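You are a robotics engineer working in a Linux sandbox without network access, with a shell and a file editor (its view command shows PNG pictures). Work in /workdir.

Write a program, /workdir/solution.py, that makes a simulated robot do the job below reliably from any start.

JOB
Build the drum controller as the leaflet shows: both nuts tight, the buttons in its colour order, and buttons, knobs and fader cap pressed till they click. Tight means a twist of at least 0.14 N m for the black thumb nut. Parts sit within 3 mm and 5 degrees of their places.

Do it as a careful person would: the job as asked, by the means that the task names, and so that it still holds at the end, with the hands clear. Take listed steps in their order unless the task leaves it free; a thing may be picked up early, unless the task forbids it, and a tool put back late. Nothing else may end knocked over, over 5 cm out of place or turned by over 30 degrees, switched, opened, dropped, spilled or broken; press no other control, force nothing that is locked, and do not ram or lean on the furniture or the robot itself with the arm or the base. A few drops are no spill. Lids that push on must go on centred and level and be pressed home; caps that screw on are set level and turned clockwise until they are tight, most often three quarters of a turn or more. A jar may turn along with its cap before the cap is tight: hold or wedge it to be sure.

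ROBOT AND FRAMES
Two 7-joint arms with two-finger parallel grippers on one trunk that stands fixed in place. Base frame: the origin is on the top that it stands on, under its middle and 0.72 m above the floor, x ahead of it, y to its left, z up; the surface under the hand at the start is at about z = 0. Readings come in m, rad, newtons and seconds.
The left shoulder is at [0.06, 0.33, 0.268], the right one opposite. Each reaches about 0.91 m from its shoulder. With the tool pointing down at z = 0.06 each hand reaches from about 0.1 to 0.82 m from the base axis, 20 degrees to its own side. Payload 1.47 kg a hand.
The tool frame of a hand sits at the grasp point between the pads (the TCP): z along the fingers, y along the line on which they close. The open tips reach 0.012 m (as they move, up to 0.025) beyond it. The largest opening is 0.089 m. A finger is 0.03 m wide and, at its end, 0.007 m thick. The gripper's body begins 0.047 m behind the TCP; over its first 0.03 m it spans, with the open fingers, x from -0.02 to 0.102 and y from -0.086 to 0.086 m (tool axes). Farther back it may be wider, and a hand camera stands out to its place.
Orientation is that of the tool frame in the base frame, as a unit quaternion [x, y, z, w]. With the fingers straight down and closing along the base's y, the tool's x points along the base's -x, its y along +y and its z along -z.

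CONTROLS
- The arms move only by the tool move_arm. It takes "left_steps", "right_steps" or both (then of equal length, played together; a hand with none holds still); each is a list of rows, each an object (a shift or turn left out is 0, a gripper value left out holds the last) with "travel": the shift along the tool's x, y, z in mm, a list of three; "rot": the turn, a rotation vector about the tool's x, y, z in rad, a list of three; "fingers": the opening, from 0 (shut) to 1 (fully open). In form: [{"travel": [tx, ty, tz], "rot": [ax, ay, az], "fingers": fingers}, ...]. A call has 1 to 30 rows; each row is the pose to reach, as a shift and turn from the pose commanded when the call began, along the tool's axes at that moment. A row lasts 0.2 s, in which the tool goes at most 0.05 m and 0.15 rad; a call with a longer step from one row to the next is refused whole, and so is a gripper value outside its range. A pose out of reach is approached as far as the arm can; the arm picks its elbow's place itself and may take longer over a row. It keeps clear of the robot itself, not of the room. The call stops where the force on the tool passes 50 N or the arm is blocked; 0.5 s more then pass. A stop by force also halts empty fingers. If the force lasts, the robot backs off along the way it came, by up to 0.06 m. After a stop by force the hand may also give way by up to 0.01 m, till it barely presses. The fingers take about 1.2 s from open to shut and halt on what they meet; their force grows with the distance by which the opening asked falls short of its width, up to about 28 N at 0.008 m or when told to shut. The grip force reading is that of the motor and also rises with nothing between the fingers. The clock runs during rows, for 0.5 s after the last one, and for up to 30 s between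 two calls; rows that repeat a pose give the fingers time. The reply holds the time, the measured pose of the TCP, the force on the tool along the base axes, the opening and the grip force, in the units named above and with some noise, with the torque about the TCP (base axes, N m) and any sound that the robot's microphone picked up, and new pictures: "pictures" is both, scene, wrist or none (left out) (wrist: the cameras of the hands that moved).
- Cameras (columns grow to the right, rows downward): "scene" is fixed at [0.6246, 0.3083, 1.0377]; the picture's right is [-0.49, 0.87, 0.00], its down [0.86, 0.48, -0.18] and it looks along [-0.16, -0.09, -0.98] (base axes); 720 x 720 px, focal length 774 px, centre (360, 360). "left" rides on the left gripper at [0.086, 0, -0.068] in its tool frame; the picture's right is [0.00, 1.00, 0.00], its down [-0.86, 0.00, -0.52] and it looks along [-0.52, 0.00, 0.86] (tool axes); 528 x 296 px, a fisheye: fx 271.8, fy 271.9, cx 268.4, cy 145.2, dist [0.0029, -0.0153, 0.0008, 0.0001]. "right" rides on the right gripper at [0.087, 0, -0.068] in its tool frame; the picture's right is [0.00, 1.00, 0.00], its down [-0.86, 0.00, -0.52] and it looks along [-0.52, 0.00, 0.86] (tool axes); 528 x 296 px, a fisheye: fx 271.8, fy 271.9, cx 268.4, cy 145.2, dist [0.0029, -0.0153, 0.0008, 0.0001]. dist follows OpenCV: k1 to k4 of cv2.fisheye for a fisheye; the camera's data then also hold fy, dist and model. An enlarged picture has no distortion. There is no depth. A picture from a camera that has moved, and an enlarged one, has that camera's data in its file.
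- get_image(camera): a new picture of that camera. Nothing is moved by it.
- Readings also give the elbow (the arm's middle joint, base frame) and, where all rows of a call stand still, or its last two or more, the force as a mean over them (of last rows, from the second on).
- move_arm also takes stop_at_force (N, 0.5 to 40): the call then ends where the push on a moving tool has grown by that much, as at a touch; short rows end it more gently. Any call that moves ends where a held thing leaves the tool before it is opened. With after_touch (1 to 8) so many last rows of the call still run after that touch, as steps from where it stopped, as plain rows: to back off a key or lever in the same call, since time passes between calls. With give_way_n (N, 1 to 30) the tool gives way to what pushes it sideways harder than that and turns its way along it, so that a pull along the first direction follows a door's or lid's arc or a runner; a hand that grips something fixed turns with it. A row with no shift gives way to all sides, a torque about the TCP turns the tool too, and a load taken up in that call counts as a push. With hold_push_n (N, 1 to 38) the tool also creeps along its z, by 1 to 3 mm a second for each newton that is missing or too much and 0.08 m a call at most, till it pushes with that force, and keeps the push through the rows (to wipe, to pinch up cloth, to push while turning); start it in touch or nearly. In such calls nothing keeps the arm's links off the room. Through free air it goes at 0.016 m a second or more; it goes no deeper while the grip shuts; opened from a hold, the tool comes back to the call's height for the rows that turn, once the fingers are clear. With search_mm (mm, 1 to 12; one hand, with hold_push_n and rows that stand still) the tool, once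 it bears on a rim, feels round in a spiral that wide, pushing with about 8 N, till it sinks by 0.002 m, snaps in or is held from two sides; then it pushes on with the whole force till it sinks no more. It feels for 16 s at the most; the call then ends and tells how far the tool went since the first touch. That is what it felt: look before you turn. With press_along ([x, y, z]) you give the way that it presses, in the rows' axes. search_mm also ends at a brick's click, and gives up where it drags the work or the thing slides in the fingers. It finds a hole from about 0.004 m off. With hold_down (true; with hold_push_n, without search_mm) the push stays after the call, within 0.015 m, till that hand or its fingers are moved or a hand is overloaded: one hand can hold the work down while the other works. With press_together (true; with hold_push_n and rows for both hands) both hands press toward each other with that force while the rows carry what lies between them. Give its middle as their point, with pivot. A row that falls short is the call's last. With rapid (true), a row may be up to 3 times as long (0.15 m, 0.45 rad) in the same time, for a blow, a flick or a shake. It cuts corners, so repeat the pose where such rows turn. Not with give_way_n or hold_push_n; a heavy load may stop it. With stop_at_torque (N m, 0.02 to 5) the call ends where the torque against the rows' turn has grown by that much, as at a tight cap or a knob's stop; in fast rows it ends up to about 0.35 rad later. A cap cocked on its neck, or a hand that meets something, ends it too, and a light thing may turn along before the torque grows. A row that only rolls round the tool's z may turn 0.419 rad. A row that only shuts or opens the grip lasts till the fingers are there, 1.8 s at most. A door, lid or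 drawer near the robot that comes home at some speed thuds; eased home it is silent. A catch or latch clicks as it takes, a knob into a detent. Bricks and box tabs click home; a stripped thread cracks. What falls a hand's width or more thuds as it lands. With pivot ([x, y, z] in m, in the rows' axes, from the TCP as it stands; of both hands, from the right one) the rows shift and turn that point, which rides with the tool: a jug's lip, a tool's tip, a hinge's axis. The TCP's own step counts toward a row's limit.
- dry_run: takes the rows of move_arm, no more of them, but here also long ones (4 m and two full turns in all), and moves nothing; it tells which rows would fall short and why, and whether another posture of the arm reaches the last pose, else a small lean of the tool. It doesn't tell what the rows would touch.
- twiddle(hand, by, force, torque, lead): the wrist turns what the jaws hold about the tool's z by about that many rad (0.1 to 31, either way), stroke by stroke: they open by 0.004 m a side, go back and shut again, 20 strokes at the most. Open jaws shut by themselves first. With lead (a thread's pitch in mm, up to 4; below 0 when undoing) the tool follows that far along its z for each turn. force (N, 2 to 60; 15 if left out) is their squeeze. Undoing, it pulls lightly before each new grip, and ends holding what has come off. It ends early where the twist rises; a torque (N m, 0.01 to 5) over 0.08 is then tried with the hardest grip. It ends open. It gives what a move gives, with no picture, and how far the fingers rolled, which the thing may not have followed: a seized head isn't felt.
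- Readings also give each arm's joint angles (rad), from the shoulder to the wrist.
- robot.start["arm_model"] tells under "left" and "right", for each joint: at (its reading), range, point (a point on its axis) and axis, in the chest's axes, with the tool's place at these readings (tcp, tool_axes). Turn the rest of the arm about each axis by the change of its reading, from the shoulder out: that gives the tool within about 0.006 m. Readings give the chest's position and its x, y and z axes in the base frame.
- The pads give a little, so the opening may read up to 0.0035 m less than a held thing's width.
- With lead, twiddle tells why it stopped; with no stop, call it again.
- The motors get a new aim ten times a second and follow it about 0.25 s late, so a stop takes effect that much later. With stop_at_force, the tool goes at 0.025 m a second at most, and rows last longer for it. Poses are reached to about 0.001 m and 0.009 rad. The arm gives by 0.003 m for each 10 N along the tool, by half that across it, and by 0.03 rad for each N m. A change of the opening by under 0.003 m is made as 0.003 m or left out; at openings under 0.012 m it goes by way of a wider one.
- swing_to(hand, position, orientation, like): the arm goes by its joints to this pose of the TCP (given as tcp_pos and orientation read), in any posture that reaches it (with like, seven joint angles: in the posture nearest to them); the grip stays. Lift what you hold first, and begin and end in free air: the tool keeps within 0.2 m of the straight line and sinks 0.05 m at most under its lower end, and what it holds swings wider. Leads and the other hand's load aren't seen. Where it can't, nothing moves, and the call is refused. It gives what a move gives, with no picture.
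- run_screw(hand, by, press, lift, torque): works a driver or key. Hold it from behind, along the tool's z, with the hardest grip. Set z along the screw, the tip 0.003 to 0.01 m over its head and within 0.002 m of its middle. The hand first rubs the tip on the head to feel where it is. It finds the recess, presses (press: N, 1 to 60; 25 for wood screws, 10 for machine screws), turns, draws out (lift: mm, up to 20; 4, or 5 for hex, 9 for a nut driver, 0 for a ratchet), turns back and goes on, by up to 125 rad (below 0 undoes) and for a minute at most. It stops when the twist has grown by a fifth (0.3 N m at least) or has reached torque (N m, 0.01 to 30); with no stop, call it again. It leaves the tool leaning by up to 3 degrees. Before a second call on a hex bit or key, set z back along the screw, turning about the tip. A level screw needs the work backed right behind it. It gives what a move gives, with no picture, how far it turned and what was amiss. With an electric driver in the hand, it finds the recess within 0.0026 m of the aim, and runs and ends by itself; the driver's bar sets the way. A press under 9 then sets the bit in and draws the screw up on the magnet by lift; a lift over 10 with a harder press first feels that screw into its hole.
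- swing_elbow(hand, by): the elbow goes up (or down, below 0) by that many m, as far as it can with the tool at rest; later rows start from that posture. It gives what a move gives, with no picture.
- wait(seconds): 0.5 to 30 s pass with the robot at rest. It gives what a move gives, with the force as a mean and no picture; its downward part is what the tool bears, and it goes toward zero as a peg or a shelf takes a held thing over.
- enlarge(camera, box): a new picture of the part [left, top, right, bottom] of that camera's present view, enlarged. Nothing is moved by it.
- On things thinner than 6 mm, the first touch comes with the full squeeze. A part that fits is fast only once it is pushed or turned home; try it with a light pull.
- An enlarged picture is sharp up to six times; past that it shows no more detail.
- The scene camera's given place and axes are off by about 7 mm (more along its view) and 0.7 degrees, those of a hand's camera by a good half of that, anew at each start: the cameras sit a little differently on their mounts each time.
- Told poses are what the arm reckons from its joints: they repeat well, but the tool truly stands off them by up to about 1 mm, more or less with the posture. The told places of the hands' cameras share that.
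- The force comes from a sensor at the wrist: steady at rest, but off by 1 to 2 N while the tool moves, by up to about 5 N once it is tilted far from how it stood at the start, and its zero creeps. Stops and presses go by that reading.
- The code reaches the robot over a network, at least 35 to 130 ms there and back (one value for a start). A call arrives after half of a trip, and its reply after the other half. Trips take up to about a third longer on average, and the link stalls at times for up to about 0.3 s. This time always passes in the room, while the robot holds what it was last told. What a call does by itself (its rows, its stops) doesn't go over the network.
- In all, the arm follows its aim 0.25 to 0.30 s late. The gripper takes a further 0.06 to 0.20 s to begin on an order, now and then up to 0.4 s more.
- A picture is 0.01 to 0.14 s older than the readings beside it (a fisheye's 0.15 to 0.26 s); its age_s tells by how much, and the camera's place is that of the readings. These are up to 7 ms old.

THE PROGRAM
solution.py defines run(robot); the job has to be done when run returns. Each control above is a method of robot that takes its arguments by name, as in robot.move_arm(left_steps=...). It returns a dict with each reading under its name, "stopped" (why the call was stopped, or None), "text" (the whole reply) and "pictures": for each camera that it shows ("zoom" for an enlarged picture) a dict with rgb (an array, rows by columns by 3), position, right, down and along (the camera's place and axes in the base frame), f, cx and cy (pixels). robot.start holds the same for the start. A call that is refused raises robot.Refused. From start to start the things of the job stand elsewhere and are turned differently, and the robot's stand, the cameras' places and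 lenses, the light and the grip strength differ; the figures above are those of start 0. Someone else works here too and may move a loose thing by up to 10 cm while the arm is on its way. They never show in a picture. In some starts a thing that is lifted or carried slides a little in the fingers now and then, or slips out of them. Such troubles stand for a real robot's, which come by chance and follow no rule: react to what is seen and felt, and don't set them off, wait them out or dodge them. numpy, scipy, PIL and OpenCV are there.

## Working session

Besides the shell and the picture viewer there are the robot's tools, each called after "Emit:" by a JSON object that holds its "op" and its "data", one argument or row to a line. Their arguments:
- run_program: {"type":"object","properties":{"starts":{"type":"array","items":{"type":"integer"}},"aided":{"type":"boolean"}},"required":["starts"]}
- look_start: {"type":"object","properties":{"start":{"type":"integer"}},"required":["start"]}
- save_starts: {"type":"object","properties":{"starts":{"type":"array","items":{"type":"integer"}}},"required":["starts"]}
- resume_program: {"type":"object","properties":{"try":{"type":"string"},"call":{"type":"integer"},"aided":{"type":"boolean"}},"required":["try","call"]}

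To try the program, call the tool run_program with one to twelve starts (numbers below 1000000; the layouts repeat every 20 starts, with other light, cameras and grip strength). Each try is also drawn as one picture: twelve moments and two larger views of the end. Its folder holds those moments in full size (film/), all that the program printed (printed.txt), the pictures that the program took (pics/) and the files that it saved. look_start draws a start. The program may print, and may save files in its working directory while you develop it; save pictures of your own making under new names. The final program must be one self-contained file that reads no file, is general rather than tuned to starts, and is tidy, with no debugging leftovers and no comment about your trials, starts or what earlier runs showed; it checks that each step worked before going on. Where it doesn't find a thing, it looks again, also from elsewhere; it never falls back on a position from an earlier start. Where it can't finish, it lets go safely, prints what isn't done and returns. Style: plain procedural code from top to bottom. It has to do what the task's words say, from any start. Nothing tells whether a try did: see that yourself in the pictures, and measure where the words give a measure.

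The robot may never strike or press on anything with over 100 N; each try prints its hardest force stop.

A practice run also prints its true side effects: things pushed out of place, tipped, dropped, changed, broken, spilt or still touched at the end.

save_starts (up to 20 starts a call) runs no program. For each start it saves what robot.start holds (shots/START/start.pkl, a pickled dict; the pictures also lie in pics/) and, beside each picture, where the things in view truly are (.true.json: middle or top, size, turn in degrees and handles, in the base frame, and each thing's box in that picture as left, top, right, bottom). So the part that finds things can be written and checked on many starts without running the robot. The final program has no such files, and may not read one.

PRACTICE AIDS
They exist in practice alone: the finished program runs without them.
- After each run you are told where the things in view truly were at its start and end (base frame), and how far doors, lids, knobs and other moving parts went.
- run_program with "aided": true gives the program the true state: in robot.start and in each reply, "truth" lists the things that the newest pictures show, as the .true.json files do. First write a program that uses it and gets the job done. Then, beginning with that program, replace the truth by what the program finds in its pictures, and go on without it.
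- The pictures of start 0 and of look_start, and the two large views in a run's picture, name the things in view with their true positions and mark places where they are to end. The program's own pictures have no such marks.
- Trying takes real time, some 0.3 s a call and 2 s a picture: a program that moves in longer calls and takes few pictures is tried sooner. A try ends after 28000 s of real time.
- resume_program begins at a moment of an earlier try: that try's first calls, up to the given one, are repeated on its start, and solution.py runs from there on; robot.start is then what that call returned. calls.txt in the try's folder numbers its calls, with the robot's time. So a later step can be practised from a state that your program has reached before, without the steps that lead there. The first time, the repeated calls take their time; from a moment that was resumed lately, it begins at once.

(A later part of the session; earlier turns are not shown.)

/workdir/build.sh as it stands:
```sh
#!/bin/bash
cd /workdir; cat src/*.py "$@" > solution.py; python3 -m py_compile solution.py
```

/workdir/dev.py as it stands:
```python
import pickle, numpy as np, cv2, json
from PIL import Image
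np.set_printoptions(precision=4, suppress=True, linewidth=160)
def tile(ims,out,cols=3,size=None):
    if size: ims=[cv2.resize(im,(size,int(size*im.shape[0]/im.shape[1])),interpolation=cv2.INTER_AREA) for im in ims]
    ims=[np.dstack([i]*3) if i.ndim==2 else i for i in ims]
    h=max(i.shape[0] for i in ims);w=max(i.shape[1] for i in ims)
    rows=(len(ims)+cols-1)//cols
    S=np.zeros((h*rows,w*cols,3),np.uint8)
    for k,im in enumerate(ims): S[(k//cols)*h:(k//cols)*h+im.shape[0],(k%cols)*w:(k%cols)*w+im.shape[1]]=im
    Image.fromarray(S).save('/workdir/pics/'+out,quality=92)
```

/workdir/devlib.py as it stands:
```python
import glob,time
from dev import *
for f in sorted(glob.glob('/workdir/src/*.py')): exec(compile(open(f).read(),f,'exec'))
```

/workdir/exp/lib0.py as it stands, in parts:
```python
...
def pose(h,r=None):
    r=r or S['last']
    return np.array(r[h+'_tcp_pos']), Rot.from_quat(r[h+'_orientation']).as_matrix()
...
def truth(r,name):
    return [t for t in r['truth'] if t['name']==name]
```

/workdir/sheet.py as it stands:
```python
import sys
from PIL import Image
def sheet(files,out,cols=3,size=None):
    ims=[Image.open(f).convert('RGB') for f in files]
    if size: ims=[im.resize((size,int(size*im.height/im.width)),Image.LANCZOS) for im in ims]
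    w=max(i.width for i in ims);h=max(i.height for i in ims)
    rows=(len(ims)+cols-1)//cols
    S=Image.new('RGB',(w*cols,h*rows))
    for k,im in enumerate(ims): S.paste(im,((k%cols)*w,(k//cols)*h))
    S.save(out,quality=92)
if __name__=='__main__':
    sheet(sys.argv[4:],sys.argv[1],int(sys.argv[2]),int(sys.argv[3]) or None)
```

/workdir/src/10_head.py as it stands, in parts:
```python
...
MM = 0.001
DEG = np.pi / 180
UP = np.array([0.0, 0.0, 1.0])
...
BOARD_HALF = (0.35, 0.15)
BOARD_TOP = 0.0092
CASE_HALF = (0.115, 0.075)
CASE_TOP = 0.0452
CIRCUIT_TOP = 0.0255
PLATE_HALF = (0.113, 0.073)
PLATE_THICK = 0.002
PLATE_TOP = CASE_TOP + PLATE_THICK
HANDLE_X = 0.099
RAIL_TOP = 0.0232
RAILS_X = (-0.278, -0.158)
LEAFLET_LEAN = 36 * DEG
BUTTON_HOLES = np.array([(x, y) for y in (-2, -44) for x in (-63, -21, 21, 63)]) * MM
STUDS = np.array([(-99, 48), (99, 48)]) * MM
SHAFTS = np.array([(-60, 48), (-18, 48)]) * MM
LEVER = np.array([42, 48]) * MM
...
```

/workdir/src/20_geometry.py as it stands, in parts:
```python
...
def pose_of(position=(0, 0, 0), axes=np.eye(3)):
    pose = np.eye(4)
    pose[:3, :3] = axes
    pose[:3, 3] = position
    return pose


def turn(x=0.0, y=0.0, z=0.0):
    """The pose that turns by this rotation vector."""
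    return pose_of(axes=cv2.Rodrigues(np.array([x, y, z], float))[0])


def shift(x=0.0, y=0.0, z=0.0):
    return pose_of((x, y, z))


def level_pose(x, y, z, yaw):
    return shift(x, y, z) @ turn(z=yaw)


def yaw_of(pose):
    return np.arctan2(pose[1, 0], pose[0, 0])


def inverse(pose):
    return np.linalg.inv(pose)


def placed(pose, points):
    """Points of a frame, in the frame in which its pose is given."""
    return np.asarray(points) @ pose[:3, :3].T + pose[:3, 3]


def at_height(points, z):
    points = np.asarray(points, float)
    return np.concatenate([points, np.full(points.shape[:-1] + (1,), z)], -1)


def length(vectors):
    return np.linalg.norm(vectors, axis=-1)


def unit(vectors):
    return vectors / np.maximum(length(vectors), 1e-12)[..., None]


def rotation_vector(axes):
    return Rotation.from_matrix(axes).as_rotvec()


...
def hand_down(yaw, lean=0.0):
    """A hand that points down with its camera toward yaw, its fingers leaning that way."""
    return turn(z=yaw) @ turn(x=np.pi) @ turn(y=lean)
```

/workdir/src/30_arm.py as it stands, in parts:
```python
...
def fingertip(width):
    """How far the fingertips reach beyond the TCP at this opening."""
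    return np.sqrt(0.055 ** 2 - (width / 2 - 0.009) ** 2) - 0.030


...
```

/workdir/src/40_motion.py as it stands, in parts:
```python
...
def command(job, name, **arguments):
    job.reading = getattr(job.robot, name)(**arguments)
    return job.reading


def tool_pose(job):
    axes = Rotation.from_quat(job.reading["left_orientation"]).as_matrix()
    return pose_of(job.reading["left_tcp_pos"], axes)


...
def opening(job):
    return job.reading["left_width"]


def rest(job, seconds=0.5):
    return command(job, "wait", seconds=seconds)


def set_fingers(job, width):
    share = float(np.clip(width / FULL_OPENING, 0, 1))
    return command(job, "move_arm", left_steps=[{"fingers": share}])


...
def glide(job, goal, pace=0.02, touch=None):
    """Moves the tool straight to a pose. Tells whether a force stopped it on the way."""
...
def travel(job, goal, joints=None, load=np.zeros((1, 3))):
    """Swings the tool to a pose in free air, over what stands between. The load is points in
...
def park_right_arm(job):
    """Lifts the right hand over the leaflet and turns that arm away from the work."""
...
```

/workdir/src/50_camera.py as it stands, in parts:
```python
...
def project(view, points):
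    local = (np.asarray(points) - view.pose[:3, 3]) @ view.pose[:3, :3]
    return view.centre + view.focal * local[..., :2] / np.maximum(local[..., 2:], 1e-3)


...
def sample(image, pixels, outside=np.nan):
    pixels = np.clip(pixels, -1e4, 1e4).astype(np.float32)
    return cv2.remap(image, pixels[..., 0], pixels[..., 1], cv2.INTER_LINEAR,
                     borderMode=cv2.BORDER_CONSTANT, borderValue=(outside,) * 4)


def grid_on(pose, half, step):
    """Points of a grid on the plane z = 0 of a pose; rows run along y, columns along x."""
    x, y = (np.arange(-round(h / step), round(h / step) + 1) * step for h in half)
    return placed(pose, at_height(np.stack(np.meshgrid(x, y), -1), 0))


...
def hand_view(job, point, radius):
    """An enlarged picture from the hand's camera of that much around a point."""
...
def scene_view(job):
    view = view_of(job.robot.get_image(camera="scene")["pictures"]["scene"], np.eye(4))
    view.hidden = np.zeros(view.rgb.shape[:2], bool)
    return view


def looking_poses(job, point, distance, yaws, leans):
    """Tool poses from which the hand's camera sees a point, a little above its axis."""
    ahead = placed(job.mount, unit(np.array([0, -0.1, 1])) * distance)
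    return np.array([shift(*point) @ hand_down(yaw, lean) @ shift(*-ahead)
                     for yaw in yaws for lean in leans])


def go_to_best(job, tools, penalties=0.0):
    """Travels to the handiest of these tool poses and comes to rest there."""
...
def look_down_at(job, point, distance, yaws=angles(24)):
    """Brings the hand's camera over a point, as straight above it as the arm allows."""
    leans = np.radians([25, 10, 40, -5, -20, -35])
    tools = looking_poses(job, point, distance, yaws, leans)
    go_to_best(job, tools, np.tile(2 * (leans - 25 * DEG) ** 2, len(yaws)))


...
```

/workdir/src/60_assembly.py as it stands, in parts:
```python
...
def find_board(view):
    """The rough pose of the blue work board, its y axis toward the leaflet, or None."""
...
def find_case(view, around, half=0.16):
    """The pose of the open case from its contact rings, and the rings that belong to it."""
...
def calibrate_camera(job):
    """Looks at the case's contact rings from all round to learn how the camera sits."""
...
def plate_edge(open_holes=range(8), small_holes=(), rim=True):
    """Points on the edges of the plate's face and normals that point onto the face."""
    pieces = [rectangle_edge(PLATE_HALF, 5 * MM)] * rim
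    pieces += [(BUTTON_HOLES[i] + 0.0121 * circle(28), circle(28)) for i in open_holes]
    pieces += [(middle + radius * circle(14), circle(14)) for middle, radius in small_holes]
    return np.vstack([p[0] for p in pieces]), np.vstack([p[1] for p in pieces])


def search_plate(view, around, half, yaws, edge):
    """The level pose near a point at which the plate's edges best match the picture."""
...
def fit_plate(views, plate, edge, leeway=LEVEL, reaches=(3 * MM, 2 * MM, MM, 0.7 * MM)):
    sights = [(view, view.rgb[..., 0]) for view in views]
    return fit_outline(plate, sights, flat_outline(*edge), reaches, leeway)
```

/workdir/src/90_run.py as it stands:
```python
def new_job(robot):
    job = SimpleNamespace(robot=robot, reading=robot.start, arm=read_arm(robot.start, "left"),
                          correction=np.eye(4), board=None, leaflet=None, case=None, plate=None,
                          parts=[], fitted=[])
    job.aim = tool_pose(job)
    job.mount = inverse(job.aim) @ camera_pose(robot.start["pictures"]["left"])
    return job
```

View /workdir/pics/a.jpg

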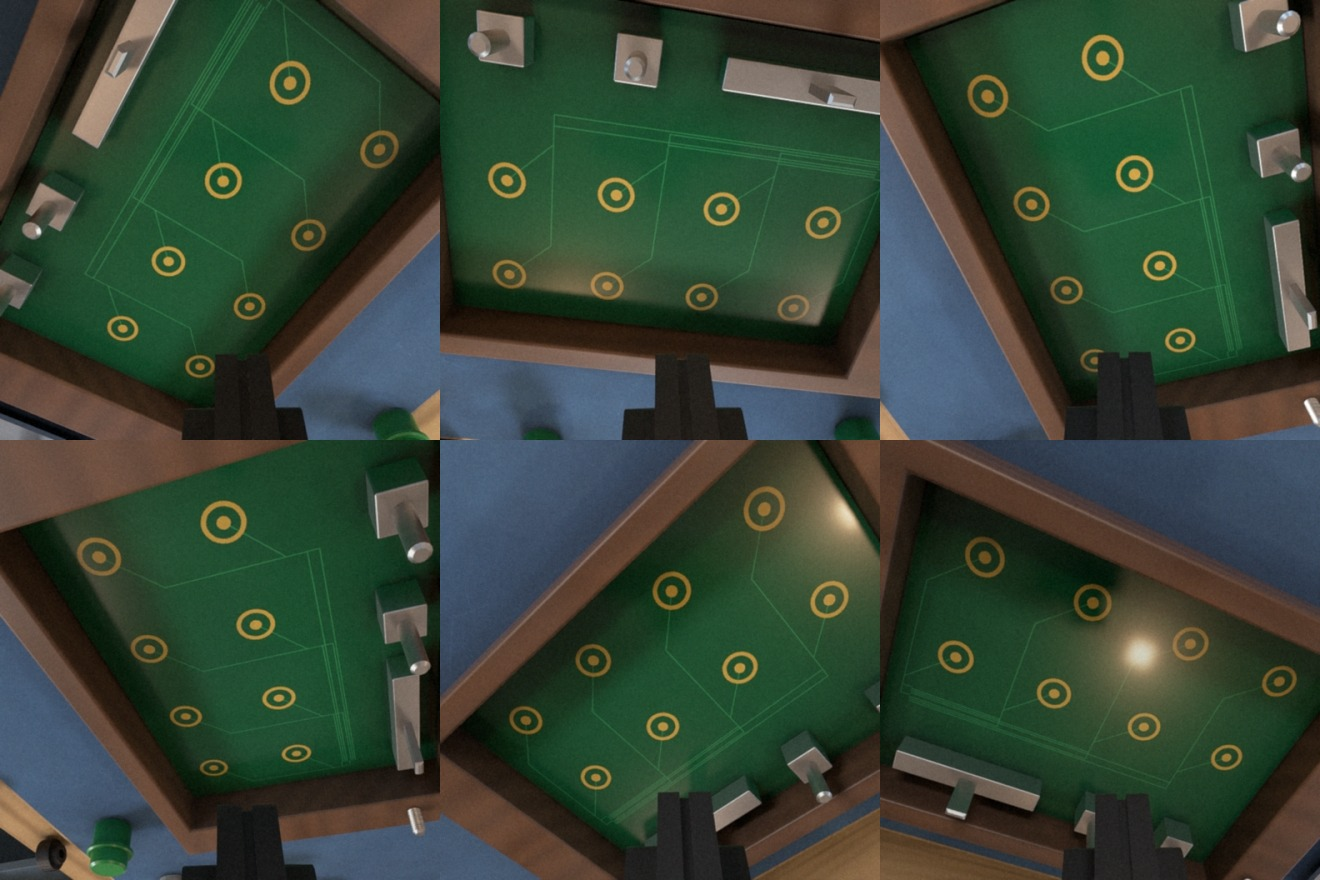

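```bash
cd /workdir && cat >> devlib.py <<'EOF'
def unpack(d):
    v=SimpleNamespace(**d); v.rgb=d['rgb'].astype(np.float32); v.hidden=np.unpackbits(d['hidden'])[:v.rgb.shape[0]*v.rgb.shape[1]].reshape(v.rgb.shape[:2])>0
    return v
def load(path):
    D=pickle.load(open(path,'rb')); D['views']=[unpack(d) for d in D['views']]; return SimpleNamespace(**D)
def ruled(v,pose,half,res,tick=0.005,gain=1.0):
    """picture on plane z=0 of pose with mm grid"""
    g=grid_on(pose,half,res)[::-1]
    im=np.clip(np.nan_to_num(sample(v.rgb,project(v,g)))*gain,0,255).astype(np.uint8).copy()
    h,w=im.shape[:2]; ov=im.copy()
    for k in range(-int(half[0]/tick),int(half[0]/tick)+1):
        u=int(round(w//2+k*tick/res)); cv2.line(ov,(u,0),(u,h),(0,255,255) if k else (255,0,255),1); cv2.putText(im,'%g'%(k*tick*1e3),(u+2,10),0,0.35,(255,255,0))
    for k in range(-int(half[1]/tick),int(half[1]/tick)+1):
        u=int(round(h//2-k*tick/res)); cv2.line(ov,(0,u),(w,u),(0,255,255) if k else (255,0,255),1); cv2.putText(im,'%g'%(k*tick*1e3),(2,u-2),0,0.35,(255,255,0))
    return cv2.addWeighted(im,0.7,ov,0.3,0)
def facing(v,p):
    """vertical plane through p facing the camera"""
    d=unit((v.pose[:3,3]-p)*[1,1,0]); return pose_of(p,np.stack([np.cross(UP,d),UP,d],1))
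EOF
cat > exp/dev0.py <<'EOF'
import pickle, time
np.set_printoptions(precision=4,suppress=True,linewidth=150)
def pack(v,tag,**k):
    return dict(told=v.told,pose=v.pose,focal=v.focal,centre=v.centre,rgb=v.rgb.astype(np.uint8),hidden=np.packbits(getattr(v,'hidden',np.zeros(v.rgb.shape[:2],bool))),tag=tag,**k)
EOF
cat > exp/measure.py <<'EOF'
def run(robot):
    job=new_job(robot); D=[]; T=robot.start['truth']
    park_right_arm(job); set_fingers(job,0.089)
    v=scene_view(job)
    job.board=find_board(v); job.leaflet=job.board@shift(0,0.19,-BOARD_TOP)
    look_down_at(job,job.board[:3,3],0.33)
    v=hand_view(job,job.board[:3,3],0.17)
    job.case,n,_=find_case(v,job.board[:3,3])
    calibrate_camera(job)
    pl=[t for t in T if t['name']=='face plate'][0]
    job.plate=level_pose(*pl['centre'][:2],0.025,pl['yaw']*DEG)
    def side(P,tag,yaws,r=0.02,leans=(-25,-15),d=0.16):
        try:
            go_to_best(job,looking_poses(job,P,d,np.radians(yaws),np.radians(leans)),np.tile(np.arange(len(leans))*2.0,len(yaws)))
            D.append(pack(hand_view(job,P,r),tag,point=P))
        except Trouble as e: print(tag,e)
    def top(P,tag,r=0.02,d=0.15):
        try:
            look_down_at(job,P,d)
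            D.append(pack(hand_view(job,P,r),tag,point=P))
        except Trouble as e: print(tag,e)
    y0=yaw_of(job.case)/DEG
    for name,p in(('stud',STUDS[0]),('shaft',SHAFTS[0]),('lever',LEVER),('stud2',STUDS[1])):
        P=placed(job.case,(*p,0.006))
        side(P,name,[y0-90,y0-80]); side(P,name,[y0+180,y0+170]); top(P,name)
    side(placed(job.plate,(0.06,-0.073,0)),'plate',[y0-90],0.06)
    side(placed(job.plate,(0.099,-0.02,0.01)),'handle',[y0],0.06)
    top(placed(job.plate,(0.0,0.0,0)),'platetop',0.13,0.25)
    top(placed(job.plate,(0.099,0.048,0)),'studhole')
    top(placed(job.plate,(0.042,0.048,0)),'slot',0.035)
    for i in (3,4,6,13,14):
        P=np.array(T[i]['centre'])
        side(P,T[i]['name'],[0,30,-30,60,-60,90,-90],0.025); top(P,T[i]['name'],0.025)
    # touch
    set_fingers(job,0.0)
    for name,P in(('case',placed(job.case,(0.1,-0.02,0))),('plate',placed(job.plate,(0.045,0.025,0))),('board',placed(job.board,(0.2,0.0,0))),('stud',placed(job.case,(0.099,0.048,0.016)))):
        g=shift(*P)@shift(z=0.012)@hand_down(0.0)@shift(z=-fingertip(0))
        travel(job,shift(z=0.03)@g); glide(job,g)
        glide(job,shift(z=-0.025)@g,pace=0.001,touch=3); rest(job)
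        print(name,placed(tool_pose(job),(0,0,fingertip(opening(job)))),job.reading['left_wrist_force'])
        glide(job,shift(z=0.03)@g)
    pickle.dump(dict(views=D,truth=T,correction=job.correction,case=job.case,mount=job.mount),open('data.pkl','wb'))
EOF
./build.sh exp/dev0.py exp/measure.py
```

```text
(no output)
```

Emit:
{"op": "run_program", "data": {
  "starts": [0],
  "aided": true
}}

```text
start 0: the program ran to its end; ended at 188 s after 141 calls; force stops 0; side effects: none; picture: runs/010_start0/film.png
truly, at the start (base frame, m): controller case middle [0.51, 0.133, 0.035], turned 175.0 degrees; face plate middle [0.771, 0.11, 0.038], turned 175.0 degrees; black thumb nut middle [0.326, 0.337, 0.011], turned 176.0 degrees; black thumb nut middle [0.352, 0.123, 0.016], turned 65.0 degrees; red drum button middle [0.467, 0.297, 0.024], turned -108.0 degrees; red drum button middle [0.798, 0.261, 0.024], turned -152.0 degrees; yellow drum button middle [0.308, 0.209, 0.024], turned 6.0 degrees; white drum button middle [0.642, 0.274, 0.024], turned 155.0 degrees; blue drum button middle [0.588, 0.287, 0.024], turned 10.0 degrees; green drum button middle [0.384, 0.289, 0.024], turned 21.0 degrees; green drum button middle [0.695, 0.278, 0.024], turned -141.0 degrees; white drum button middle [0.512, 0.266, 0.024], turned 175.0 degrees; orange encoder knob middle [0.208, 0.117, 0.018], turned 126.0 degrees; orange encoder knob middle [0.236, 0.231, 0.018], turned 108.0 degrees; fader cap middle [0.355, 0.04, 0.017], turned -129.0 degrees; leaflet middle [0.387, -0.169, 0.133], turned 169.0 degrees
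truly, at the end (base frame, m): controller case middle [0.51, 0.133, 0.035], turned 175.0 degrees; face plate middle [0.771, 0.11, 0.038], turned 175.0 degrees; black thumb nut middle [0.326, 0.337, 0.011], turned 176.0 degrees; black thumb nut middle [0.352, 0.123, 0.016], turned 65.0 degrees; red drum button middle [0.467, 0.297, 0.024], turned -108.0 degrees; red drum button middle [0.798, 0.261, 0.024], turned -152.0 degrees; yellow drum button middle [0.308, 0.209, 0.024], turned 6.0 degrees; white drum button middle [0.642, 0.274, 0.024], turned 155.0 degrees; blue drum button middle [0.588, 0.287, 0.024], turned 10.0 degrees; green drum button middle [0.384, 0.289, 0.024], turned 21.0 degrees; green drum button middle [0.695, 0.278, 0.024], turned -141.0 degrees; white drum button middle [0.512, 0.266, 0.024], turned 175.0 degrees; orange encoder knob middle [0.208, 0.117, 0.018], turned 126.0 degrees; orange encoder knob middle [0.236, 0.231, 0.018], turned 108.0 degrees; fader cap middle [0.355, 0.04, 0.017], turned -129.0 degrees; blue work board middle [0.557, 0.154, 0.012], turned 175.0 degrees
case [0.4127 0.162  0.045 ] [0.0, 0.0, 0.2]
plate [0.724  0.089  0.0261] [-0.4, -0.1, 0.0]
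board [0.3587 0.1798 0.0093] [0.0, 0.1, 0.0]
stud [0.4076 0.0944 0.058 ] [-0.1, -0.1, 0.0]
```

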